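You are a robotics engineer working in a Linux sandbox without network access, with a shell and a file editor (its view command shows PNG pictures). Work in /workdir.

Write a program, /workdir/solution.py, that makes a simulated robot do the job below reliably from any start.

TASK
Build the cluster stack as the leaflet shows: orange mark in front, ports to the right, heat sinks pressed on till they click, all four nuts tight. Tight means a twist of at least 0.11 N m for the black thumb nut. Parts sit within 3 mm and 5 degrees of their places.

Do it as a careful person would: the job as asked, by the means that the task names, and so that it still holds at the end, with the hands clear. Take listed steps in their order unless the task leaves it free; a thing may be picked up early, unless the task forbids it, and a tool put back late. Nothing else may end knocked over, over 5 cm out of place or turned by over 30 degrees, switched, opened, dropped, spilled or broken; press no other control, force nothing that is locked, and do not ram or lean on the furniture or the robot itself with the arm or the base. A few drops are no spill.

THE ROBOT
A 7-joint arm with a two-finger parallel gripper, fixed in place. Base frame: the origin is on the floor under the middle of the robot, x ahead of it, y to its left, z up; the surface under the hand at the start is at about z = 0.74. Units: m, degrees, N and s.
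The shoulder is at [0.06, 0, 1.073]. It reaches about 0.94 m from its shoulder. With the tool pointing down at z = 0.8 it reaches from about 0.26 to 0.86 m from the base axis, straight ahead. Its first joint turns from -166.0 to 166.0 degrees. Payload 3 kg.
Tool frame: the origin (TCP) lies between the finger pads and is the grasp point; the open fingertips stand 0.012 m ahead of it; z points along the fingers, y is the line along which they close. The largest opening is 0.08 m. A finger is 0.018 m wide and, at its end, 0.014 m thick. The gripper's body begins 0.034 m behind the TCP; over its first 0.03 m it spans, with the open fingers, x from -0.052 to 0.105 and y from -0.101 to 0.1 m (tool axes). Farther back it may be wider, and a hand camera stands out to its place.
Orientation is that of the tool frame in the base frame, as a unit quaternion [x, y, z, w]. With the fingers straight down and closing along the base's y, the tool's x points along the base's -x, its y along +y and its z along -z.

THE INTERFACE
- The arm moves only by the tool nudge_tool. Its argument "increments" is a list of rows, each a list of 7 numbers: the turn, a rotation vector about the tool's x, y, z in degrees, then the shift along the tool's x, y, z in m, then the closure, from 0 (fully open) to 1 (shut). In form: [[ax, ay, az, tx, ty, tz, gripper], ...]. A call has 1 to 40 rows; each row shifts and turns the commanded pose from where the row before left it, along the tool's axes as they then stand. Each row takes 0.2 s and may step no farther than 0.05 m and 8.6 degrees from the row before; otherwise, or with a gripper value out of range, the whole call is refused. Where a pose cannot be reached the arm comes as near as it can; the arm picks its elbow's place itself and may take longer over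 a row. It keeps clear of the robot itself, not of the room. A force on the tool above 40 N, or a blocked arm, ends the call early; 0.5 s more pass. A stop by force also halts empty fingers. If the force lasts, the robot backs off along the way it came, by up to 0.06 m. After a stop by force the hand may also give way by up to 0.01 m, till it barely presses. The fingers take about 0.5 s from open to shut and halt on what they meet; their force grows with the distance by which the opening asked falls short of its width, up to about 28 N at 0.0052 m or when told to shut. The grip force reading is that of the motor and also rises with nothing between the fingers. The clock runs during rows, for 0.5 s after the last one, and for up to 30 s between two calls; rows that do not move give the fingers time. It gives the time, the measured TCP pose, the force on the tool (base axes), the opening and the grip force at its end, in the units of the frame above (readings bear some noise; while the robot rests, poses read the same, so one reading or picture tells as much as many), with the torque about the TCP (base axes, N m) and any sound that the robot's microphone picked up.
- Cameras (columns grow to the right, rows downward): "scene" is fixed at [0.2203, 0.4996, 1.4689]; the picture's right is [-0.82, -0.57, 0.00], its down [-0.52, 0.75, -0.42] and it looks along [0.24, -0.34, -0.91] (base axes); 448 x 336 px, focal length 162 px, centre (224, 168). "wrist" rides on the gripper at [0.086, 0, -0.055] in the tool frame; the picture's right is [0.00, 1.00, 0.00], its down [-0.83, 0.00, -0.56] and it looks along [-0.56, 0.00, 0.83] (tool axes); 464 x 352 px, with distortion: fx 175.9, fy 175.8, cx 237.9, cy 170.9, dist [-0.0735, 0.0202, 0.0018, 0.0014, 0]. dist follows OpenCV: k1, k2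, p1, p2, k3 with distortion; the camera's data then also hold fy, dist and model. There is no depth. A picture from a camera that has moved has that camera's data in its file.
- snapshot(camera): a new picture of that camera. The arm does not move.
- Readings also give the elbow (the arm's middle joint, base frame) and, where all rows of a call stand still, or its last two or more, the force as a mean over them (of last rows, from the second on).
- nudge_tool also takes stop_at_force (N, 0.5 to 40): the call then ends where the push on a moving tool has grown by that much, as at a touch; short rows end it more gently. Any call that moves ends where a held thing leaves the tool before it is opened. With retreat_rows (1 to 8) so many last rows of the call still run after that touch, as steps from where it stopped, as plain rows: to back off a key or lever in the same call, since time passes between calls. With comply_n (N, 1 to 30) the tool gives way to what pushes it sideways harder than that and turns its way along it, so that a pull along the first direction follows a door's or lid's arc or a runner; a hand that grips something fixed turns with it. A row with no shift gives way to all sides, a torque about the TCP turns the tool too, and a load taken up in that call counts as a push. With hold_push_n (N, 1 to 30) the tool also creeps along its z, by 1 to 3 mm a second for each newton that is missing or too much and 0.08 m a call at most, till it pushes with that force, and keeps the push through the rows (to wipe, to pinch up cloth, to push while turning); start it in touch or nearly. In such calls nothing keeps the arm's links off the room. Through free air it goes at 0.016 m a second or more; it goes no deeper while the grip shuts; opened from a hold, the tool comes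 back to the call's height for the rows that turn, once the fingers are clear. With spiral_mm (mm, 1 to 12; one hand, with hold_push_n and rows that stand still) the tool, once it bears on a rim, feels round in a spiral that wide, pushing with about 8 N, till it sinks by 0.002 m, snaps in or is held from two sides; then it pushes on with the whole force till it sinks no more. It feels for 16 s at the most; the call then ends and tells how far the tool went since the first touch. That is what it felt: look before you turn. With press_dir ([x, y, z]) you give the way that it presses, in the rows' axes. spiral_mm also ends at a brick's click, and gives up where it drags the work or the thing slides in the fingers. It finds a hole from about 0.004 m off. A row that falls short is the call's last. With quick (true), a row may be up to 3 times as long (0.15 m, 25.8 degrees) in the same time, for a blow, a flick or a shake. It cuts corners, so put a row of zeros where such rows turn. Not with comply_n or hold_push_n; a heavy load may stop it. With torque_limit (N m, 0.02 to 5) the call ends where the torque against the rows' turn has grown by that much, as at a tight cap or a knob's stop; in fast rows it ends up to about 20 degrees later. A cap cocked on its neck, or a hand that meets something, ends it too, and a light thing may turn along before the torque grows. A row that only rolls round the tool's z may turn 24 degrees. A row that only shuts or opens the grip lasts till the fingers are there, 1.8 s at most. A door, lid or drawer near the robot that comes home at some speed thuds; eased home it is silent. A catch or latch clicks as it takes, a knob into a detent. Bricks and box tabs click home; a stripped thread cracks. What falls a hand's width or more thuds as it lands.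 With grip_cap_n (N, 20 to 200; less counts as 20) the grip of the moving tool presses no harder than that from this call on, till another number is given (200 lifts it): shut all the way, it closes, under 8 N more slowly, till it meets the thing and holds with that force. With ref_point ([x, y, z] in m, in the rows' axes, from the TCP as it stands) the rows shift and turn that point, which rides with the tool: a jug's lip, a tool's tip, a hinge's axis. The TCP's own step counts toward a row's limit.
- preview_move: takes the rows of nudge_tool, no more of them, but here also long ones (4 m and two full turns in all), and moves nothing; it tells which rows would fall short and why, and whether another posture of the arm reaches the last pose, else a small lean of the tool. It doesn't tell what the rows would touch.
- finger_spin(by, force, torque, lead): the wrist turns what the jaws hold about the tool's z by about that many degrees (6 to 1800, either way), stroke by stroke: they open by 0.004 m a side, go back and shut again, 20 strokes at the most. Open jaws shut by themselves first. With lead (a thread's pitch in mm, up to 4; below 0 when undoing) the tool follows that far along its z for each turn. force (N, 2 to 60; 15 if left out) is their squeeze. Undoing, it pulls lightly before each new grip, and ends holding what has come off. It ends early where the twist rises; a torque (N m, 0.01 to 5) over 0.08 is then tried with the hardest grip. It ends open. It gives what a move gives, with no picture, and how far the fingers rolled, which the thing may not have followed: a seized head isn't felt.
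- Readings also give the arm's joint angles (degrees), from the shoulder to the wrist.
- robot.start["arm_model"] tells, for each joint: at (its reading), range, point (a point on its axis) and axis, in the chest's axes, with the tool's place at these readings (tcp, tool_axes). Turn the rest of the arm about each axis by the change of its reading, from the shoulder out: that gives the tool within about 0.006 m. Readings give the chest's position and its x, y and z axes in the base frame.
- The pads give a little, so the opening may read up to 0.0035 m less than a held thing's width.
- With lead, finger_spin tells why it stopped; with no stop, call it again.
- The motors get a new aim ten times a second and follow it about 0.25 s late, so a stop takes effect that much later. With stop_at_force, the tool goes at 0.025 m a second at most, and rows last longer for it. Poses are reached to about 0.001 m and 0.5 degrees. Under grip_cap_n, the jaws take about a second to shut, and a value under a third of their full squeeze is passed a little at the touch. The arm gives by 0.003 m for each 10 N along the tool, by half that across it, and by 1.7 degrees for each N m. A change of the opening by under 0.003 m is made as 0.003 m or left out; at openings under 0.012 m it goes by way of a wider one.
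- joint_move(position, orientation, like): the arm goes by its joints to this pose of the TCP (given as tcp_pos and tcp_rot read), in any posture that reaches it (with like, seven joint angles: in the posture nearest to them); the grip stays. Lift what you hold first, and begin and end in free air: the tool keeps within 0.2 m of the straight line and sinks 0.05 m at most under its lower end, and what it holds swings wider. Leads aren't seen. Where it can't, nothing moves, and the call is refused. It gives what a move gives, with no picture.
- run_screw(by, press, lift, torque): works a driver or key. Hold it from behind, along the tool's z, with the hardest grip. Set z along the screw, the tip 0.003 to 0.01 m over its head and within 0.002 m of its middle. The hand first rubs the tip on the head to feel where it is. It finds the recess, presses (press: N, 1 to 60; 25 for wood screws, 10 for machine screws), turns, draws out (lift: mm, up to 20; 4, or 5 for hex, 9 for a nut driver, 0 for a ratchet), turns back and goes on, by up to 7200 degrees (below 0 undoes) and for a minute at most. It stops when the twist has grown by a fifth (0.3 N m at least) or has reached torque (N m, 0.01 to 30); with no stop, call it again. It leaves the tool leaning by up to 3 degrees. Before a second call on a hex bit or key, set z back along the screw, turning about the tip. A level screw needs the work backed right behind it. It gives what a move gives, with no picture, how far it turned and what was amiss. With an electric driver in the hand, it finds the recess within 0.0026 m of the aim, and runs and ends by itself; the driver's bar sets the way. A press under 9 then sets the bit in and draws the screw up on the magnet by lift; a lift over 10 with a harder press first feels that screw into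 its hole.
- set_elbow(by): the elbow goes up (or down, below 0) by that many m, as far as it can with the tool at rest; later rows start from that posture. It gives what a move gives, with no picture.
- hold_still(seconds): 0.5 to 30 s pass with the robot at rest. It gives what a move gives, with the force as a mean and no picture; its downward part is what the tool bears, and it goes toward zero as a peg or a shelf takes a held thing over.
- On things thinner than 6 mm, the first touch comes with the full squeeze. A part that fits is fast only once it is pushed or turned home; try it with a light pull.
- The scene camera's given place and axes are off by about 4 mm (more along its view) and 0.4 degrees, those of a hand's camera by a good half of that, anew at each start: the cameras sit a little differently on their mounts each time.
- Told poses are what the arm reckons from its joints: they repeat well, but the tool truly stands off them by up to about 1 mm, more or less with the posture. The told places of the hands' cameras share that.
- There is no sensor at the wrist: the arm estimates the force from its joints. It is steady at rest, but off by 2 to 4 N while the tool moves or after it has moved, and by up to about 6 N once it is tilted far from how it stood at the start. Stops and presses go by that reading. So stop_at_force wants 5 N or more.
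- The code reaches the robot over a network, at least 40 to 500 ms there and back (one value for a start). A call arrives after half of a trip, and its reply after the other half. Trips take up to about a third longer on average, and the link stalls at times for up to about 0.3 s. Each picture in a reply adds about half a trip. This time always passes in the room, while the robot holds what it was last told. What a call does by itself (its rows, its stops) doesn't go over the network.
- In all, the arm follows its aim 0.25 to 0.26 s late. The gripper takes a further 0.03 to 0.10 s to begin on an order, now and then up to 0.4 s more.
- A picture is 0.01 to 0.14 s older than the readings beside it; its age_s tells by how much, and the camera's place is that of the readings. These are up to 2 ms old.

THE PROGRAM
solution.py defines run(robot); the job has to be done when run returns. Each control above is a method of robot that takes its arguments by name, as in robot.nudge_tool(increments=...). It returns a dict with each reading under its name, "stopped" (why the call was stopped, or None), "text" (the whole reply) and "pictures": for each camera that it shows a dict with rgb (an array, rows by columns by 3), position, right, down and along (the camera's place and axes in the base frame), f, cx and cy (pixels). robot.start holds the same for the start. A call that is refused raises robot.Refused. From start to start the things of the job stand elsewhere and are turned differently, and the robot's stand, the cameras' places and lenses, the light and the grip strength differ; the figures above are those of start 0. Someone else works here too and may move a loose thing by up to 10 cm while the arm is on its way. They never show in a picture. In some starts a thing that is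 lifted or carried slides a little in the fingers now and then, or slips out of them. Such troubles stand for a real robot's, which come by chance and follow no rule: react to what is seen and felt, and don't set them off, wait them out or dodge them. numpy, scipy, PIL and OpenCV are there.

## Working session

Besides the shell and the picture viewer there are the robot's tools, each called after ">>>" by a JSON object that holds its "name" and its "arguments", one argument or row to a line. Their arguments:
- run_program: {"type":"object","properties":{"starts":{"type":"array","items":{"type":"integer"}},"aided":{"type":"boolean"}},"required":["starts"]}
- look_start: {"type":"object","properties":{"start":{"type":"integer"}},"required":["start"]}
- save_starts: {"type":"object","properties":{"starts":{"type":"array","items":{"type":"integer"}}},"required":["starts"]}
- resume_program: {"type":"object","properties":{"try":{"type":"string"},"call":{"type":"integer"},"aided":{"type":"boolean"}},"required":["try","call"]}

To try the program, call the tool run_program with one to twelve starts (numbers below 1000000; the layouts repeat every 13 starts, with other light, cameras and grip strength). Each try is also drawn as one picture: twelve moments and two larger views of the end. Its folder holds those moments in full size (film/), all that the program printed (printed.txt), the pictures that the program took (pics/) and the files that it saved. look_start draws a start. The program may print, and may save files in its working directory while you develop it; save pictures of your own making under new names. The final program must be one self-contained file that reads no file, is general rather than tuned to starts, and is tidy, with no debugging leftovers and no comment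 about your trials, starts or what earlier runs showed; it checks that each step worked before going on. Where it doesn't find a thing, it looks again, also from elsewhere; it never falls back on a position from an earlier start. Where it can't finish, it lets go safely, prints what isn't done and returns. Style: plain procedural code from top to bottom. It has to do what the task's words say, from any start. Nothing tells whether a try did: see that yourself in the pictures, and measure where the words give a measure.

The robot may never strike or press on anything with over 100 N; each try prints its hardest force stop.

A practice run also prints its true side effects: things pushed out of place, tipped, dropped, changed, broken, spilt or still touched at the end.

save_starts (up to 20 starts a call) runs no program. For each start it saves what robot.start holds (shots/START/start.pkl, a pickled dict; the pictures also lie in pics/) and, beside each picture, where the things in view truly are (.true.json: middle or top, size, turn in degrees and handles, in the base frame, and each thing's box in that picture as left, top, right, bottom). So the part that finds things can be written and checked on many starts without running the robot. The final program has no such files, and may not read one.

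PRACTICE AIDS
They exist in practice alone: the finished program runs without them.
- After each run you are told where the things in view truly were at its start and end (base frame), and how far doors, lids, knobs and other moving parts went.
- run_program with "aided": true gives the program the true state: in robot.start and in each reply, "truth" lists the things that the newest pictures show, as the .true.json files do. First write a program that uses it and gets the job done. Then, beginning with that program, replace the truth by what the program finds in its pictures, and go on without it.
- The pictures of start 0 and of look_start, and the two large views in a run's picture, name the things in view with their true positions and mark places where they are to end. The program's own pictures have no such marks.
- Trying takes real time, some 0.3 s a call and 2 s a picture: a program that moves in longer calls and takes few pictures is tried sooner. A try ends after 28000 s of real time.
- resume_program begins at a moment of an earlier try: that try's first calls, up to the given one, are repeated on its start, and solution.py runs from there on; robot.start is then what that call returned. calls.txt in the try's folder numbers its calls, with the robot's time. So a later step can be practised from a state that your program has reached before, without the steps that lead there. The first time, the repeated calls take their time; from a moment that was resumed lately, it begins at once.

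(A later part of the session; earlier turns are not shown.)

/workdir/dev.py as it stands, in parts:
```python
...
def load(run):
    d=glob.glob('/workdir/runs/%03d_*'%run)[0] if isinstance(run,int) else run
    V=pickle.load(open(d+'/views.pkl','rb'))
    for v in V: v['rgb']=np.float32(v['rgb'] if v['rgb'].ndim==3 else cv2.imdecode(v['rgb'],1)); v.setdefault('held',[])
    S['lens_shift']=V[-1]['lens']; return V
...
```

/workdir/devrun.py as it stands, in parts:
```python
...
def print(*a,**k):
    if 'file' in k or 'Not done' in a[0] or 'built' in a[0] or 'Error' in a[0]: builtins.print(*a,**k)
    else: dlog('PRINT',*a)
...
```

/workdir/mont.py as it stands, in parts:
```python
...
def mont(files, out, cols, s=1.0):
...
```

>>> {"name": "run_program", "arguments": {
  "starts": [200,201,202,203,204,205,206,207,208,209,210,211],
  "aided": false
}}

```text
start 200: the program ran to its end; ended at 2257 s after 927 calls; force stops 0; side effects: none; picture: runs/032_start200/film.png
truly, at the start (base frame, m): cluster base middle [0.667, 0.281, 0.781], turned 37.0 degrees; green node board middle [0.757, 0.132, 0.755], turned 38.0 degrees; white spacer middle [0.468, 0.517, 0.751], turned -49.0 degrees; white spacer middle [0.347, 0.424, 0.751], turned 99.0 degrees; white spacer middle [0.459, 0.327, 0.751], turned 4.0 degrees; white spacer middle [0.586, 0.398, 0.751], turned -152.0 degrees; blue node board middle [0.725, 0.453, 0.765], turned -50.0 degrees; white spacer middle [0.596, 0.214, 0.751], turned -4.0 degrees; white spacer middle [0.536, 0.485, 0.751], turned 145.0 degrees; white spacer middle [0.474, 0.405, 0.751], turned -1.0 degrees; white spacer middle [0.583, 0.331, 0.751], turned 39.0 degrees; vented cover middle [0.808, 0.355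, 0.758], turned -50.0 degrees; clip-on heat sink middle [0.755, 0.24, 0.747], turned -34.0 degrees; clip-on heat sink middle [0.852, 0.216, 0.747], turned -72.0 degrees; black thumb nut middle [0.681, 0.176, 0.745], turned -45.0 degrees; black thumb nut middle [0.612, 0.171, 0.745], turned -25.0 degrees
truly, at the end (base frame, m): cluster base middle [0.665, 0.281, 0.781], turned -64.0 degrees; green node board middle [0.665, 0.28, 0.771], turned -64.0 degrees; white spacer middle [0.662, 0.237, 0.798], turned -123.0 degrees; white spacer middle [0.662, 0.236, 0.775], turned 144.0 degrees; blue node board middle [0.665, 0.28, 0.794], turned -64.0 degrees; vented cover middle [0.665, 0.282, 0.811], turned 115.0 degrees; clip-on heat sink middle [0.66, 0.287, 0.795], turned 116.0 degrees; black thumb nut middle [0.628, 0.307, 0.818], turned -178.0 degrees; black thumb nut middle [0.702, 0.256, 0.818], turned -125.0 degrees; black thumb nut middle [0.668, 0.326, 0.818], turned -141.0 degrees; black thumb nut middle [0.662, 0.237, 0.818], turned -175.0 degrees; board rest middle [0.808, 0.355, 0.748], turned -50.0 degrees; cluster leaflet middle [0.924, 0.495, 0.873], turned -43.0 degrees
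truly, parts that move: kitchen scale tare button slides from 0 (shut) to 2 (open) mm: -0 at the start, -0 to -0 on the way, -0 at the end
spacer: it is not to be seen where it was
sink: it slipped out of the fingers
sink: it is not on its seat
cover: it does not go on
The stack is built and its nuts are tight.

start 201: the program ran to its end; ended at 2081 s after 908 calls; force stops 0; side effects: none; picture: runs/032_start201/film.png
truly, at the start (base frame, m): cluster base middle [0.397, 0.407, 0.781], turned 151.0 degrees; green node board middle [0.614, 0.416, 0.758], turned 87.0 degrees; white spacer middle [0.516, 0.482, 0.751], turned -162.0 degrees; white spacer middle [0.279, 0.332, 0.751], turned -114.0 degrees; white spacer middle [0.206, 0.605, 0.751], turned 36.0 degrees; white spacer middle [0.403, 0.502, 0.751], turned -138.0 degrees; blue node board middle [0.35, 0.627, 0.765], turned -142.0 degrees; white spacer middle [0.453, 0.546, 0.751], turned 121.0 degrees; white spacer middle [0.407, 0.537, 0.751], turned -27.0 degrees; white spacer middle [0.311, 0.504, 0.751], turned -77.0 degrees; white spacer middle [0.525, 0.57, 0.751], turned -52.0 degrees; vented cover middle [0.454, 0.618, 0.758], turned 1.0 degrees; clip-on heat sink middle [0.599, 0.553, 0.747], turned 11.0 degrees; clip-on heat sink middle [0.67, 0.537, 0.747], turned -147.0 degrees; black thumb nut middle [0.598, 0.484, 0.745], turned 19.0 degrees; black thumb nut middle [0.68, 0.392, 0.745], turned -25.0 degrees
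truly, at the end (base frame, m): cluster base middle [0.394, 0.4, 0.781], turned -41.0 degrees; green node board middle [0.395, 0.4, 0.771], turned -41.0 degrees; white spacer middle [0.35, 0.409, 0.798], turned 131.0 degrees; blue node board middle [0.394, 0.4, 0.794], turned -41.0 degrees; white spacer middle [0.409, 0.357, 0.775], turned 122.0 degrees; white spacer middle [0.409, 0.358, 0.798], turned 127.0 degrees; vented cover middle [0.394, 0.401, 0.811], turned -41.0 degrees; clip-on heat sink middle [0.386, 0.405, 0.795], turned 48.0 degrees; black thumb nut middle [0.437, 0.391, 0.818], turned -167.0 degrees; black thumb nut middle [0.409, 0.358, 0.818], turned 142.0 degrees; black thumb nut middle [0.35, 0.409, 0.818], turned 141.0 degrees; black thumb nut middle [0.379, 0.443, 0.818], turned 81.0 degrees; board rest middle [0.454, 0.618, 0.748], turned 1.0 degrees
truly, parts that move: kitchen scale tare button slides from 0 (shut) to 2 (open) mm: -0 at the start, -0 to -0 on the way, -0 at the end
nut: the fingers did not close on it
The stack is built and its nuts are tight.

start 202: the program ran to its end; ended at 2071 s after 790 calls; force stops 0; side effects: none; picture: runs/032_start202/film.png
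truly, at the start (base frame, m): cluster base middle [0.415, 0.299, 0.781], turned 132.0 degrees; green node board middle [0.678, 0.279, 0.763], turned 31.0 degrees; white spacer middle [0.358, 0.441, 0.751], turned -74.0 degrees; white spacer middle [0.541, 0.476, 0.751], turned 17.0 degrees; white spacer middle [0.604, 0.402, 0.751], turned 32.0 degrees; white spacer middle [0.486, 0.441, 0.751], turned -68.0 degrees; blue node board middle [0.758, 0.398, 0.76], turned 126.0 degrees; white spacer middle [0.496, 0.503, 0.751], turned 6.0 degrees; white spacer middle [0.676, 0.509, 0.751], turned 11.0 degrees; white spacer middle [0.239, 0.525, 0.751], turned 110.0 degrees; white spacer middle [0.47, 0.374, 0.751], turned -25.0 degrees; vented cover middle [0.598, 0.508, 0.758], turned -41.0 degrees; clip-on heat sink middle [0.721, 0.248, 0.747], turned -36.0 degrees; black thumb nut middle [0.567, 0.31, 0.745], turned -59.0 degrees; black thumb nut middle [0.527, 0.206, 0.745], turned -35.0 degrees; black thumb nut middle [0.604, 0.135, 0.745], turned -72.0 degrees
truly, at the end (base frame, m): cluster base middle [0.414, 0.292, 0.781], turned -51.0 degrees; green node board middle [0.415, 0.292, 0.771], turned -51.0 degrees; white spacer middle [0.373, 0.309, 0.798], turned 133.0 degrees; blue node board middle [0.415, 0.291, 0.794], turned -51.0 degrees; white spacer middle [0.422, 0.248, 0.798], turned -31.0 degrees; vented cover middle [0.415, 0.293, 0.811], turned 129.0 degrees; clip-on heat sink middle [0.407, 0.297, 0.795], turned 129.0 degrees; black thumb nut middle [0.407, 0.336, 0.818], turned 108.0 degrees; black thumb nut middle [0.456, 0.275, 0.818], turned -175.0 degrees; black thumb nut middle [0.422, 0.248, 0.818], turned 119.0 degrees; black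 thumb nut middle [0.373, 0.309, 0.818], turned 142.0 degrees; board rest middle [0.598, 0.508, 0.748], turned -41.0 degrees
truly, parts that move: kitchen scale tare button slides from 0 (shut) to 2 (open) mm: -0 at the start, -0 to -0 on the way, -0 at the end
The stack is built and its nuts are tight.

start 203: the program ran to its end; ended at 1950 s after 888 calls; force stops 0; side effects: none; picture: runs/032_start203/film.png
truly, at the start (base frame, m): cluster base middle [0.493, 0.3, 0.781], turned -33.0 degrees; green node board middle [0.768, 0.222, 0.749], turned -125.0 degrees; white spacer middle [0.622, 0.152, 0.751], turned 108.0 degrees; white spacer middle [0.462, 0.208, 0.751], turned 154.0 degrees; blue node board middle [0.461, 0.573, 0.749], turned -121.0 degrees; white spacer middle [0.533, 0.168, 0.751], turned -174.0 degrees; vented cover middle [0.626, 0.407, 0.758], turned -45.0 degrees; clip-on heat sink middle [0.619, 0.236, 0.747], turned -36.0 degrees; clip-on heat sink middle [0.695, 0.189, 0.747], turned -59.0 degrees; black thumb nut middle [0.555, 0.134, 0.745], turned -105.0 degrees; black thumb nut middle [0.653, 0.209, 0.745], turned 86.0 degrees; black thumb nut middle [0.657, 0.132, 0.745], turned -78.0 degrees; black thumb nut middle [0.582, 0.102, 0.745], turned -33.0 degrees
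truly, at the end (base frame, m): cluster base middle [0.484, 0.302, 0.781], turned -54.0 degrees; green node board middle [0.485, 0.301, 0.771], turned -54.0 degrees; white spacer middle [0.489, 0.257, 0.775], turned 124.0 degrees; blue node board middle [0.485, 0.301, 0.794], turned -54.0 degrees; white spacer middle [0.49, 0.257, 0.798], turned 70.0 degrees; vented cover middle [0.484, 0.302, 0.811], turned -54.0 degrees; clip-on heat sink middle [0.478, 0.307, 0.795], turned -54.0 degrees; black thumb nut middle [0.525, 0.283, 0.818], turned -128.0 degrees; black thumb nut middle [0.478, 0.346, 0.818], turned 80.0 degrees; black thumb nut middle [0.489, 0.257, 0.818], turned -114.0 degrees; black thumb nut middle [0.443, 0.32, 0.818], turned -37.0 degrees; board rest middle [0.626, 0.407, 0.748], turned -45.0 degrees; cluster leaflet middle [0.753, 0.56, 0.873], turned -54.0 degrees
truly, parts that move: kitchen scale tare button slides from 0 (shut) to 2 (open) mm: -0 at the start, -0 to -0 on the way, -0 at the end
The stack is built and its nuts are tight.

start 204: the program ran to its end; ended at 2292 s after 929 calls; force stops 0; side effects: none; picture: runs/032_start204/film.png
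truly, at the start (base frame, m): cluster base middle [0.438, 0.512, 0.781], turned -115.0 degrees; green node board middle [0.6, 0.327, 0.754], turned 79.0 degrees; white spacer middle [0.354, 0.576, 0.751], turned -13.0 degrees; white spacer middle [0.282, 0.704, 0.751], turned -72.0 degrees; white spacer middle [0.3, 0.543, 0.751], turned 76.0 degrees; white spacer middle [0.636, 0.604, 0.751], turned 157.0 degrees; blue node board middle [0.446, 0.712, 0.765], turned -48.0 degrees; white spacer middle [0.509, 0.732, 0.751], turned 144.0 degrees; white spacer middle [0.559, 0.507, 0.751], turned 159.0 degrees; vented cover middle [0.533, 0.617, 0.758], turned -48.0 degrees; clip-on heat sink middle [0.543, 0.43, 0.747], turned -56.0 degrees; clip-on heat sink middle [0.637, 0.413, 0.747], turned -177.0 degrees; black thumb nut middle [0.457, 0.361, 0.745], turned -28.0 degrees; black thumb nut middle [0.494, 0.381, 0.745], turned -57.0 degrees; black thumb nut middle [0.465, 0.314, 0.745], turned -27.0 degrees; black thumb nut middle [0.581, 0.279, 0.746], turned -67.0 degrees
truly, at the end (base frame, m): cluster base middle [0.437, 0.51, 0.781], turned -39.0 degrees; green node board middle [0.437, 0.51, 0.771], turned -39.0 degrees; white spacer middle [0.393, 0.517, 0.798], turned -92.0 degrees; blue node board middle [0.437, 0.51, 0.794], turned -39.0 degrees; white spacer middle [0.453, 0.468, 0.775], turned 172.0 degrees; white spacer middle [0.453, 0.468, 0.798], turned -147.0 degrees; vented cover middle [0.437, 0.511, 0.811], turned -39.0 degrees; clip-on heat sink middle [0.429, 0.514, 0.795], turned -39.0 degrees; black thumb nut middle [0.393, 0.517, 0.818], turned 28.0 degrees; black thumb nut middle [0.481, 0.502, 0.818], turned -2.0 degrees; black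 thumb nut middle [0.42, 0.551, 0.818], turned 37.0 degrees; black thumb nut middle [0.453, 0.468, 0.818], turned 10.0 degrees; board rest middle [0.533, 0.617, 0.748], turned -48.0 degrees; cluster leaflet middle [0.735, 0.735, 0.873], turned -37.0 degrees
truly, parts that move: charger lid turns from 0 (shut) to 110 (open) degrees: -0 at the start, -0 to -0 on the way, -0 at the end; kitchen scale tare button slides from 0 (shut) to 2 (open) mm: -0 at the start, -0 to -0 on the way, -0 at the end
blue: it slipped out of the fingers
blue: it is not on its seat
The stack is built and its nuts are tight.

start 205: the program ran to its end; ended at 1989 s after 852 calls; force stops 0; side effects: none; picture: runs/032_start205/film.png
truly, at the start (base frame, m): cluster base middle [0.37, 0.413, 0.781], turned 107.0 degrees; green node board middle [0.706, 0.617, 0.757], turned -129.0 degrees; white spacer middle [0.361, 0.56, 0.751], turned -97.0 degrees; white spacer middle [0.279, 0.487, 0.751], turned 156.0 degrees; white spacer middle [0.563, 0.511, 0.751], turned -61.0 degrees; white spacer middle [0.176, 0.453, 0.751], turned -149.0 degrees; blue node board middle [0.268, 0.641, 0.762], turned 147.0 degrees; white spacer middle [0.27, 0.357, 0.751], turned 152.0 degrees; white spacer middle [0.262, 0.563, 0.751], turned 15.0 degrees; white spacer middle [0.203, 0.485, 0.751], turned -170.0 degrees; white spacer middle [0.482, 0.574, 0.751], turned 85.0 degrees; vented cover middle [0.442, 0.636, 0.758], turned 3.0 degrees; clip-on heat sink middle [0.629, 0.488, 0.747], turned 29.0 degrees; clip-on heat sink middle [0.675, 0.569, 0.747], turned 14.0 degrees; black thumb nut middle [0.49, 0.458, 0.745], turned 37.0 degrees; black thumb nut middle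 [0.513, 0.362, 0.745], turned 34.0 degrees
truly, at the end (base frame, m): cluster base middle [0.367, 0.405, 0.781], turned -36.0 degrees; green node board middle [0.368, 0.404, 0.771], turned -35.0 degrees; white spacer middle [0.323, 0.41, 0.798], turned -176.0 degrees; white spacer middle [0.323, 0.41, 0.775], turned 82.0 degrees; blue node board middle [0.368, 0.404, 0.794], turned -36.0 degrees; white spacer middle [0.386, 0.364, 0.775], turned -6.0 degrees; white spacer middle [0.386, 0.364, 0.798], turned -82.0 degrees; vented cover middle [0.367, 0.406, 0.811], turned -36.0 degrees; clip-on heat sink middle [0.36, 0.408, 0.795], turned 145.0 degrees; black thumb nut middle [0.411, 0.4, 0.818], turned 168.0 degrees; black thumb nut middle [0.386, 0.364, 0.818], turned -107.0 degrees; black thumb nut middle [0.348, 0.446, 0.818], turned -110.0 degrees; black thumb nut middle [0.322, 0.41, 0.818], turned -149.0 degrees; board rest middle [0.442, 0.636, 0.748], turned 3.0 degrees
truly, parts that move: kitchen scale tare button slides from 0 (shut) to 2 (open) mm: -0 at the start, -0 to -0 on the way, -0 at the end
spacer: it is not to be seen where it was
nut: it is not to be seen where it was
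The stack is built and its nuts are tight.

start 206: the program ran to its end; ended at 2188 s after 815 calls; force stops 0; side effects: none; picture: runs/032_start206/film.png
truly, at the start (base frame, m): cluster base middle [0.404, 0.556, 0.781], turned -47.0 degrees; green node board middle [0.636, 0.4, 0.76], turned -146.0 degrees; white spacer middle [0.356, 0.706, 0.751], turned -115.0 degrees; white spacer middle [0.436, 0.426, 0.751], turned -59.0 degrees; white spacer middle [0.368, 0.413, 0.751], turned -174.0 degrees; blue node board middle [0.275, 0.592, 0.749], turned -135.0 degrees; white spacer middle [0.485, 0.472, 0.751], turned 120.0 degrees; white spacer middle [0.19, 0.62, 0.751], turned 154.0 degrees; white spacer middle [0.373, 0.473, 0.751], turned 78.0 degrees; white spacer middle [0.131, 0.656, 0.751], turned 78.0 degrees; vented cover middle [0.531, 0.675, 0.758], turned -39.0 degrees; clip-on heat sink middle [0.487, 0.608, 0.747], turned -15.0 degrees; clip-on heat sink middle [0.614, 0.423, 0.747], turned -76.0 degrees; black thumb nut middle [0.406, 0.384, 0.745], turned -81.0 degrees
truly, at the end (base frame, m): cluster base middle [0.403, 0.554, 0.781], turned -34.0 degrees; green node board middle [0.404, 0.554, 0.771], turned -34.0 degrees; white spacer middle [0.359, 0.557, 0.798], turned -71.0 degrees; white spacer middle [0.423, 0.513, 0.775], turned -66.0 degrees; blue node board middle [0.404, 0.553, 0.794], turned -34.0 degrees; white spacer middle [0.423, 0.514, 0.798], turned 54.0 degrees; vented cover middle [0.403, 0.554, 0.811], turned -34.0 degrees; clip-on heat sink middle [0.395, 0.556, 0.795], turned -124.0 degrees; black thumb nut middle [0.383, 0.594, 0.818], turned -4.0 degrees; black thumb nut middle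 [0.448, 0.55, 0.818], turned -62.0 degrees; black thumb nut middle [0.359, 0.558, 0.818], turned -2.0 degrees; black thumb nut middle [0.423, 0.514, 0.818], turned 31.0 degrees; board rest middle [0.531, 0.675, 0.748], turned -39.0 degrees; cluster leaflet middle [0.612, 0.864, 0.873], turned -51.0 degrees
truly, parts that move: charger lid turns from 0 (shut) to 110 (open) degrees: -0 at the start, -0 to -0 on the way, -0 at the end; kitchen scale tare button slides from 0 (shut) to 2 (open) mm: -0 at the start, -0 to -0 on the way, -0 at the end
sink: it does not lie squarely
The stack is built and its nuts are tight.

start 207: the program ran to its end; ended at 2331 s after 1066 calls; force stops 0; side effects: none; picture: runs/032_start207/film.png
truly, at the start (base frame, m): cluster base middle [0.462, 0.484, 0.781], turned -63.0 degrees; green node board middle [0.684, 0.436, 0.769], turned 27.0 degrees; white spacer middle [0.322, 0.481, 0.751], turned -53.0 degrees; white spacer middle [0.32, 0.601, 0.751], turned -176.0 degrees; white spacer middle [0.388, 0.372, 0.751], turned 127.0 degrees; white spacer middle [0.242, 0.552, 0.751], turned 44.0 degrees; blue node board middle [0.34, 0.751, 0.752], turned -67.0 degrees; white spacer middle [0.316, 0.531, 0.751], turned 7.0 degrees; white spacer middle [0.305, 0.57, 0.751], turned 128.0 degrees; white spacer middle [0.358, 0.401, 0.751], turned 29.0 degrees; white spacer middle [0.279, 0.48, 0.751], turned -65.0 degrees; vented cover middle [0.506, 0.613, 0.758], turned -40.0 degrees; clip-on heat sink middle [0.539, 0.368, 0.747], turned -73.0 degrees; clip-on heat sink middle [0.675, 0.446, 0.747], turned -66.0 degrees; black thumb nut middle [0.487, 0.332, 0.745], turned 26.0 degrees; black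 thumb nut middle [0.413, 0.291, 0.745], turned -52.0 degrees
truly, at the end (base frame, m): cluster base middle [0.457, 0.482, 0.781], turned -42.0 degrees; green node board middle [0.458, 0.481, 0.771], turned -42.0 degrees; white spacer middle [0.413, 0.492, 0.798], turned 32.0 degrees; blue node board middle [0.458, 0.481, 0.794], turned -42.0 degrees; white spacer middle [0.472, 0.439, 0.798], turned -174.0 degrees; white spacer middle [0.472, 0.44, 0.775], turned -77.0 degrees; vented cover middle [0.458, 0.482, 0.811], turned -42.0 degrees; clip-on heat sink middle [0.45, 0.486, 0.795], turned -42.0 degrees; black thumb nut middle [0.443, 0.524, 0.818], turned -24.0 degrees; black thumb nut middle [0.414, 0.491, 0.818], turned 51.0 degrees; black thumb nut middle [0.472, 0.439, 0.818], turned -12.0 degrees; black thumb nut middle [0.501, 0.472, 0.818], turned -47.0 degrees; board rest middle [0.506, 0.613, 0.748], turned -40.0 degrees; cluster leaflet middle [0.592, 0.772, 0.873], turned -49.0 degrees
truly, parts that move: kitchen scale tare button slides from 0 (shut) to 2 (open) mm: -0 at the start, -0 to -0 on the way, -0 at the end; charger lid turns from 0 (shut) to 110 (open) degrees: -0 at the start, -0 to -0 on the way, -0 at the end
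green: the fingers did not close on it
spacer: it is not on its seat
spacer: it slipped out of the fingers
spacer: it is not on its seat
spacer: it slipped out of the fingers
spacer: it is not on its seat
The stack is built and its nuts are tight.

start 208: the program ran to its end; ended at 2267 s after 855 calls; force stops 0; side effects: none; picture: runs/032_start208/film.png
truly, at the start (base frame, m): cluster base middle [0.344, 0.427, 0.781], turned 120.0 degrees; green node board middle [0.473, 0.31, 0.749], turned -74.0 degrees; white spacer middle [0.293, 0.634, 0.751], turned 78.0 degrees; white spacer middle [0.168, 0.523, 0.751], turned 51.0 degrees; white spacer middle [0.391, 0.565, 0.751], turned 43.0 degrees; white spacer middle [0.262, 0.742, 0.751], turned -74.0 degrees; blue node board middle [0.481, 0.644, 0.765], turned 133.0 degrees; white spacer middle [0.22, 0.511, 0.751], turned -76.0 degrees; white spacer middle [0.186, 0.586, 0.751], turned 39.0 degrees; white spacer middle [0.245, 0.665, 0.751], turned -21.0 degrees; vented cover middle [0.572, 0.569, 0.758], turned -45.0 degrees; clip-on heat sink middle [0.526, 0.398, 0.747], turned -125.0 degrees; clip-on heat sink middle [0.627, 0.423, 0.747], turned 119.0 degrees
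truly, at the end (base frame, m): cluster base middle [0.342, 0.419, 0.781], turned -32.0 degrees; green node board middle [0.343, 0.418, 0.771], turned -33.0 degrees; white spacer middle [0.297, 0.422, 0.798], turned 144.0 degrees; blue node board middle [0.342, 0.418, 0.794], turned -32.0 degrees; white spacer middle [0.363, 0.379, 0.798], turned -158.0 degrees; white spacer middle [0.363, 0.379, 0.775], turned 110.0 degrees; vented cover middle [0.342, 0.419, 0.811], turned 148.0 degrees; clip-on heat sink middle [0.334, 0.421, 0.795], turned -32.0 degrees; black thumb nut middle [0.321, 0.458, 0.818], turned -96.0 degrees; black thumb nut middle [0.363, 0.38, 0.818], turned 123.0 degrees; black thumb nut middle [0.387, 0.417, 0.818], turned 151.0 degrees; black thumb nut middle [0.297, 0.421, 0.818], turned -167.0 degrees; board rest middle [0.572, 0.569, 0.748], turned -45.0 degrees
truly, parts that move: kitchen scale tare button slides from 0 (shut) to 2 (open) mm: -0 at the start, -0 to -0 on the way, -0 at the end; charger lid turns from 0 (shut) to 110 (open) degrees: -0 at the start, -0 to -0 on the way, -0 at the end
spacer: the fingers did not close on it
The stack is built and its nuts are tight.

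start 209: the program ran to its end; ended at 2239 s after 822 calls; force stops 0; side effects: none; picture: runs/032_start209/film.png
truly, at the start (base frame, m): cluster base middle [0.425, 0.535, 0.781], turned 131.0 degrees; green node board middle [0.605, 0.424, 0.764], turned 73.0 degrees; white spacer middle [0.256, 0.684, 0.751], turned 19.0 degrees; white spacer middle [0.225, 0.624, 0.751], turned -88.0 degrees; white spacer middle [0.186, 0.534, 0.751], turned 63.0 degrees; white spacer middle [0.358, 0.453, 0.751], turned -173.0 degrees; blue node board middle [0.239, 0.761, 0.749], turned 45.0 degrees; white spacer middle [0.218, 0.468, 0.751], turned 161.0 degrees; white spacer middle [0.288, 0.499, 0.751], turned 4.0 degrees; white spacer middle [0.258, 0.574, 0.751], turned -49.0 degrees; vented cover middle [0.524, 0.575, 0.758], turned -41.0 degrees; clip-on heat sink middle [0.559, 0.395, 0.747], turned 96.0 degrees; clip-on heat sink middle [0.617, 0.36, 0.747], turned 155.0 degrees; black thumb nut middle [0.393, 0.424, 0.745], turned -21.0 degrees; black thumb nut middle [0.358, 0.35, 0.745], turned -55.0 degrees; black thumb nut middle [0.398, 0.305, 0.745], turned 82.0 degrees
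truly, at the end (base frame, m): cluster base middle [0.419, 0.531, 0.781], turned -32.0 degrees; green node board middle [0.419, 0.53, 0.771], turned -33.0 degrees; white spacer middle [0.373, 0.534, 0.798], turned -121.0 degrees; blue node board middle [0.419, 0.531, 0.794], turned -33.0 degrees; white spacer middle [0.439, 0.492, 0.798], turned -154.0 degrees; white spacer middle [0.44, 0.491, 0.775], turned 129.0 degrees; vented cover middle [0.419, 0.531, 0.811], turned 147.0 degrees; clip-on heat sink middle [0.41, 0.534, 0.795], turned -33.0 degrees; black thumb nut middle [0.397, 0.57, 0.818], turned 173.0 degrees; black thumb nut middle [0.463, 0.529, 0.818], turned 137.0 degrees; black thumb nut middle [0.374, 0.533, 0.818], turned -72.0 degrees; black thumb nut middle [0.44, 0.491, 0.818], turned 123.0 degrees; board rest middle [0.524, 0.575, 0.748], turned -41.0 degrees; cluster leaflet middle [0.601, 0.747, 0.873], turned -52.0 degrees
truly, parts that move: kitchen scale tare button slides from 0 (shut) to 2 (open) mm: -0 at the start, -0 to -0 on the way, -0 at the end; charger lid turns from 0 (shut) to 110 (open) degrees: -0 at the start, -0 to -0 on the way, -0 at the end
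The stack is built and its nuts are tight.

start 210: the program ran to its end; ended at 1234 s after 692 calls; force stops 0; side effects: none; picture: runs/032_start210/film.png
truly, at the start (base frame, m): cluster base middle [0.369, 0.493, 0.781], turned -133.0 degrees; green node board middle [0.552, 0.361, 0.749], turned 76.0 degrees; white spacer middle [0.217, 0.724, 0.751], turned 63.0 degrees; white spacer middle [0.343, 0.664, 0.751], turned 111.0 degrees; white spacer middle [0.602, 0.5, 0.751], turned -52.0 degrees; blue node board middle [0.238, 0.57, 0.749], turned 114.0 degrees; white spacer middle [0.373, 0.698, 0.751], turned -64.0 degrees; white spacer middle [0.503, 0.511, 0.751], turned -157.0 degrees; white spacer middle [0.477, 0.464, 0.751], turned -100.0 degrees; white spacer middle [0.469, 0.601, 0.751], turned -9.0 degrees; vented cover middle [0.505, 0.663, 0.758], turned -44.0 degrees; clip-on heat sink middle [0.534, 0.482, 0.747], turned -57.0 degrees; clip-on heat sink middle [0.646, 0.459, 0.747], turned -75.0 degrees; black thumb nut middle [0.429, 0.57, 0.745], turned -23.0 degrees; black thumb nut middle [0.417, 0.355, 0.745], turned -25.0 degrees; black thumb nut middle [0.411, 0.427, 0.745], turned -43.0 degrees
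truly, at the end (base frame, m): cluster base middle [0.369, 0.493, 0.781], turned -133.0 degrees; green node board middle [0.368, 0.492, 0.771], turned -133.0 degrees; white spacer middle [0.412, 0.507, 0.798], turned -65.0 degrees; blue node board middle [0.369, 0.493, 0.794], turned -133.0 degrees; white spacer middle [0.38, 0.537, 0.798], turned -62.0 degrees; white spacer middle [0.38, 0.537, 0.774], turned -130.0 degrees; white spacer middle [0.412, 0.506, 0.774], turned -31.0 degrees; vented cover middle [0.521, 0.683, 0.742], turned -45.0 degrees; black thumb nut middle [0.429, 0.57, 0.745], turned -23.0 degrees; black thumb nut middle [0.411, 0.427, 0.745], turned -43.0 degrees; black thumb nut middle [0.63, 0.366, 0.745], turned -67.0 degrees; cluster leaflet middle [0.561, 0.818, 0.873], turned -45.0 degrees; board rest middle [0.478, 0.635, 0.748], turned -45.0 degrees
truly, parts that move: charger lid turns from 0 (shut) to 110 (open) degrees: -0 at the start, -0 to -0 on the way, -0 at the end; kitchen scale tare button slides from 0 (shut) to 2 (open) mm: -0 at the start, -0 to -0 on the way, -0 at the end
base: the base was not found
cover: the fingers did not close on it
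cover: the hand can't get at it
cover: the hand can't get at it
cover: the hand can't get at it
cover: the hand can't get at it
cover: the hand can't get at it
cover: the hand can't get at it
cover: the hand can't get at it
cover: the hand can't get at it
cover: the hand can't get at it
cover: the hand can't get at it
cover: the hand can't get at it
cover: the hand can't get at it
cover: the hand can't get at it
Not done: cover, nut, nut, nut, nut

start 211: the program ran to its end; ended at 2258 s after 805 calls; force stops 0; side effects: none; picture: runs/032_start211/film.png
truly, at the start (base frame, m): cluster base middle [0.726, 0.013, 0.781], turned 78.0 degrees; green node board middle [0.882, -0.201, 0.757], turned -74.0 degrees; white spacer middle [0.621, 0.233, 0.751], turned 29.0 degrees; white spacer middle [0.576, 0.048, 0.751], turned 153.0 degrees; white spacer middle [0.652, 0.255, 0.751], turned -105.0 degrees; white spacer middle [0.652, -0.096, 0.751], turned 60.0 degrees; blue node board middle [0.741, -0.166, 0.749], turned -113.0 degrees; white spacer middle [0.62, -0.11, 0.751], turned -155.0 degrees; white spacer middle [0.665, 0.15, 0.751], turned 107.0 degrees; vented cover middle [0.894, -0.045, 0.758], turned -79.0 degrees; clip-on heat sink middle [0.796, -0.113, 0.747], turned -120.0 degrees; clip-on heat sink middle [0.852, -0.249, 0.747], turned 103.0 degrees; black thumb nut middle [0.636, -0.033, 0.745], turned -93.0 degrees; black thumb nut middle [0.704, -0.134, 0.745], turned -15.0 degrees; black thumb nut middle [0.745, -0.229, 0.745], turned -62.0 degrees; black thumb nut middle [0.653, -0.214, 0.745], turned -88.0 degrees
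truly, at the end (base frame, m): cluster base middle [0.725, 0.012, 0.781], turned -85.0 degrees; green node board middle [0.725, 0.012, 0.771], turned -85.0 degrees; blue node board middle [0.725, 0.012, 0.794], turned -86.0 degrees; white spacer middle [0.706, -0.028, 0.798], turned 106.0 degrees; white spacer middle [0.7, 0.049, 0.798], turned 142.0 degrees; white spacer middle [0.707, -0.028, 0.775], turned -85.0 degrees; vented cover middle [0.726, 0.013, 0.811], turned 94.0 degrees; clip-on heat sink middle [0.723, 0.021, 0.795], turned -86.0 degrees; black thumb nut middle [0.75, -0.025, 0.818], turned 67.0 degrees; black thumb nut middle [0.7, 0.05, 0.818], turned 153.0 degrees; black thumb nut middle [0.707, -0.028, 0.818], turned 139.0 degrees; black thumb nut middle [0.744, 0.053, 0.818], turned 122.0 degrees; board rest middle [0.894, -0.045, 0.748], turned -79.0 degrees; cluster leaflet middle [1.094, 0.09, 0.873], turned -94.0 degrees
truly, parts that move: kitchen scale tare button slides from 0 (shut) to 2 (open) mm: -0 at the start, -0 to -0 on the way, -0 at the end
The stack is built and its nuts are tight.
```

```bash
cd /workdir; ls runs/032_start210 runs/032_start210/film; ls runs/032_start210/pics | wc -l; ls runs/032_start210/pics | tail -4; wc -l runs/032_start210/calls.txt; sed -n 555,600p runs/032_start210/calls.txt | cut -c1-200
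```

```text
runs/032_start210:
calls.txt
film
film.png
pics
printed.txt
solution.py

runs/032_start210/film:
00_0s.png
01_43s.png
02_94s.png
03_143s.png
04_211s.png
05_303s.png
06_418s.png
07_583s.png
08_801s.png
09_938s.png
10_1097s.png
11_1234s.png
568
744_wrist.json
744_wrist.png
746_wrist.json
746_wrist.png
692 runs/032_start210/calls.txt
555 937.6 s nudge_tool
556 937.7 s snapshot
557 941.9 s nudge_tool
558 943.0 s set_elbow
559 943.1 s snapshot
560 946.8 s nudge_tool
561 946.9 s snapshot
562 950.6 s nudge_tool
563 950.7 s snapshot
564 952.8 s nudge_tool
565 956.0 s nudge_tool
566 956.1 s snapshot
567 959.2 s nudge_tool
568 959.4 s snapshot
569 960.4 s nudge_tool
570 962.3 s nudge_tool
571 962.4 s snapshot
572 966.2 s nudge_tool
573 966.3 s snapshot
574 967.4 s nudge_tool
575 967.5 s snapshot
576 972.9 s nudge_tool
577 974.2 s nudge_tool
578 975.8 s nudge_tool
579 979.2 s nudge_tool
580 979.4 s snapshot
581 983.1 s nudge_tool
582 983.2 s snapshot
583 986.9 s nudge_tool
584 987.0 s snapshot
585 990.3 s nudge_tool
586 990.5 s snapshot
587 994.1 s nudge_tool
588 994.3 s snapshot
589 998.0 s nudge_tool
590 998.1 s snapshot
591 1000.1 s nudge_tool
592 1003.3 s nudge_tool
593 1003.5 s snapshot
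594 1004.5 s nudge_tool
595 1004.7 s snapshot
596 1008.0 s nudge_tool
597 1008.1 s snapshot
598 1009.6 s nudge_tool
599 1011.1 s nudge_tool
600 1012.8 s nudge_tool
```

View /workdir/runs/032_start210/film.png

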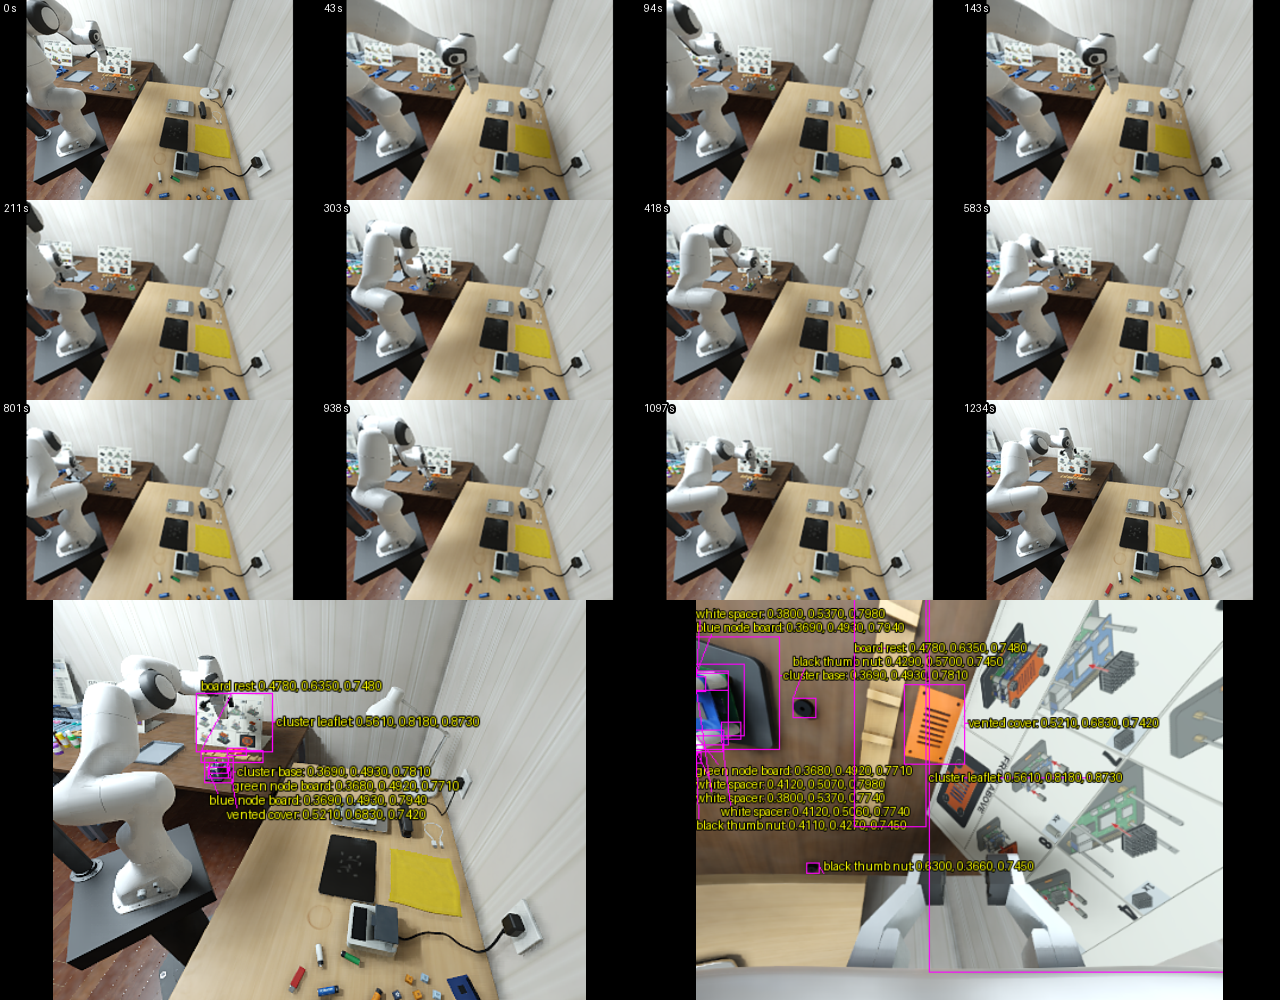

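```bash
cd /workdir; ls runs/032_start210/pics | grep wrist.png | tr '\n' ' ' | sed 's/_wrist.png//g' | cut -c600-; cat runs/032_start210/pics/744_wrist.json; echo; sed -n 600,692p runs/032_start210/calls.txt | awk '{printf "%s:%s:%s ",$1,$2,substr($4,1,4)}'; cat mont.py
```

```text
 403 406 408 411 414 416 418 420 424 426 429 431 433 439 441 443 445 447 449 452 454 456 460 462 464 466 468 470 472 474 479 481 483 486 501 503 505 508 510 512 516 518 520 523 525 527 532 534 536 538 541 544 547 549 551 553 556 558 560 562 564 569 571 575 577 579 581 584 586 589 591 593 595 597 602 604 607 610 612 614 617 619 622 624 626 631 633 635 638 640 642 645 647 649 654 656 658 661 663 666 669 671 673 676 678 680 683 685 687 691 693 695 698 700 702 705 707 709 712 714 717 720 722 724 727 729 731 734 736 738 741 744 746 
{"position": [0.4726, 0.5975, 0.8649], "right": [-0.8696, 0.4931, -0.0241], "down": [0.3117, 0.5864, 0.7476], "along": [0.3829, 0.6426, -0.6637], "f": 175.9, "cx": 237.9, "cy": 170.9, "fy": 175.8, "dist": [-0.0735, 0.0202, 0.0018, 0.0014, 0], "model": "radial", "age_s": 0.055}
600:1012.8:nudg 601:1015.0:nudg 602:1015.1:snap 603:1018.8:nudg 604:1018.9:snap 605:1022.6:nudg 606:1022.8:snap 607:1029.0:nudg 608:1032.1:nudg 609:1032.2:snap 610:1035.9:nudg 611:1036.0:snap 612:1039.7:nudg 613:1039.8:snap 614:1046.2:nudg 615:1049.1:nudg 616:1049.2:snap 617:1052.9:nudg 618:1053.0:snap 619:1056.7:nudg 620:1056.8:snap 621:1063.4:nudg 622:1065.6:nudg 623:1065.7:snap 624:1069.4:nudg 625:1069.5:snap 626:1073.2:nudg 627:1073.3:snap 628:1079.8:nudg 629:1082.4:nudg 630:1082.5:snap 631:1086.2:nudg 632:1086.3:snap 633:1090.0:nudg 634:1090.2:snap 635:1096.6:nudg 636:1099.8:nudg 637:1100.0:snap 638:1103.7:nudg 639:1103.8:snap 640:1107.5:nudg 641:1107.6:snap 642:1114.0:nudg 643:1116.9:nudg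 644:1117.0:snap 645:1120.7:nudg 646:1120.8:snap 647:1124.5:nudg 648:1124.6:snap 649:1131.0:nudg 650:1133.2:nudg 651:1133.4:snap 652:1137.1:nudg 653:1137.2:snap 654:1140.9:nudg 655:1141.0:snap 656:1147.5:nudg 657:1150.1:nudg 658:1150.2:snap 659:1153.9:nudg 660:1154.0:snap 661:1157.7:nudg 662:1157.8:snap 663:1164.4:nudg 664:1167.6:nudg 665:1167.7:snap 666:1171.4:nudg 667:1171.6:snap 668:1175.3:nudg 669:1175.4:snap 670:1182.0:nudg 671:1184.8:nudg 672:1184.9:snap 673:1188.6:nudg 674:1188.7:snap 675:1192.4:nudg 676:1192.6:snap 677:1199.2:nudg 678:1201.4:nudg 679:1201.5:snap 680:1205.2:nudg 681:1205.4:snap 682:1209.1:nudg 683:1209.2:snap 684:1215.9:nudg 685:1218.5:nudg 686:1218.6:snap 687:1222.3:nudg 688:1222.5:snap 689:1226.2:nudg 690:1226.3:snap 691:1233.0:nudg 692:1234.2:nudg import sys, cv2, numpy as np
def mont(files, out, cols, s=1.0):
    ims=[cv2.imread(f) if isinstance(f,str) else f for f in files]
    ims=[cv2.resize(i,None,fx=s,fy=s,interpolation=cv2.INTER_CUBIC) for i in ims]
    h=max(i.shape[0] for i in ims); w=max(i.shape[1] for i in ims)
    rows=(len(ims)+cols-1)//cols
    M=np.zeros((rows*h,cols*w,3),np.uint8)
    for k,i in enumerate(ims):
        r,c=divmod(k,cols); M[r*h:r*h+i.shape[0],c*w:c*w+i.shape[1]]=i
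        cv2.putText(M,str(k),(c*w+3,r*h+14),0,0.5,(0,255,255),1)
    cv2.imwrite(out,M)
if __name__=='__main__':
    mont(sys.argv[4:],sys.argv[1],int(sys.argv[2]),float(sys.argv[3]))
```

```bash
cd /workdir; cat > pics.py <<'EOF'
import sys,glob,json,mont,cv2,os
def table(d):
    calls=[l.split() for l in open(d+'/calls.txt')]
    P=sorted(glob.glob(d+'/pics/*_wrist.png'),key=lambda f:int(os.path.basename(f).split('_')[0]))
    return calls,P
if __name__=='__main__':
    d=glob.glob('runs/%s_start%s'%(sys.argv[1],sys.argv[2]))[0]; calls,P=table(d)
    snaps=[int(c[0]) for c in calls if c[3]=='snapshot']; print(len(snaps),len(P))
    P=P[-len(snaps):]; a,b=int(sys.argv[3]),int(sys.argv[4])
    sel=[(c,p) for c,p in zip(snaps,P) if a<=c<=b]
    for k,(c,p) in enumerate(sel): print(k,c,os.path.basename(p),json.load(open(p[:-3]+'json'))['position'])
    mont.mont([p for c,p in sel],'v/a.png',4,float(sys.argv[5]) if len(sys.argv)>5 else 1)
EOF
python3 pics.py 032 210 564 606 0.9
```

```text
282 283
0 566 617_wrist.png [0.233, 0.6403, 0.849]
1 568 619_wrist.png [0.2336, 0.64, 0.8194]
2 571 622_wrist.png [0.233, 0.6398, 0.8491]
3 573 624_wrist.png [0.3509, 0.3971, 0.9135]
4 575 626_wrist.png [0.3533, 0.3982, 0.9053]
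5 580 631_wrist.png [0.4544, 0.5045, 0.9148]
6 582 633_wrist.png [0.3889, 0.4092, 0.9149]
7 584 635_wrist.png [0.2882, 0.4665, 0.9147]
8 586 638_wrist.png [0.4177, 0.6297, 0.8856]
9 588 640_wrist.png [0.5159, 0.5693, 0.8868]
10 590 642_wrist.png [0.5833, 0.6591, 0.9149]
11 593 645_wrist.png [0.5538, 0.5885, 0.8459]
12 595 647_wrist.png [0.5542, 0.5894, 0.8455]
13 597 649_wrist.png [0.5587, 0.5943, 0.8168]
14 602 654_wrist.png [0.5697, 0.6034, 0.9022]
15 604 656_wrist.png [0.4583, 0.5786, 0.8808]
16 606 658_wrist.png [0.4208, 0.6862, 0.8982]
```

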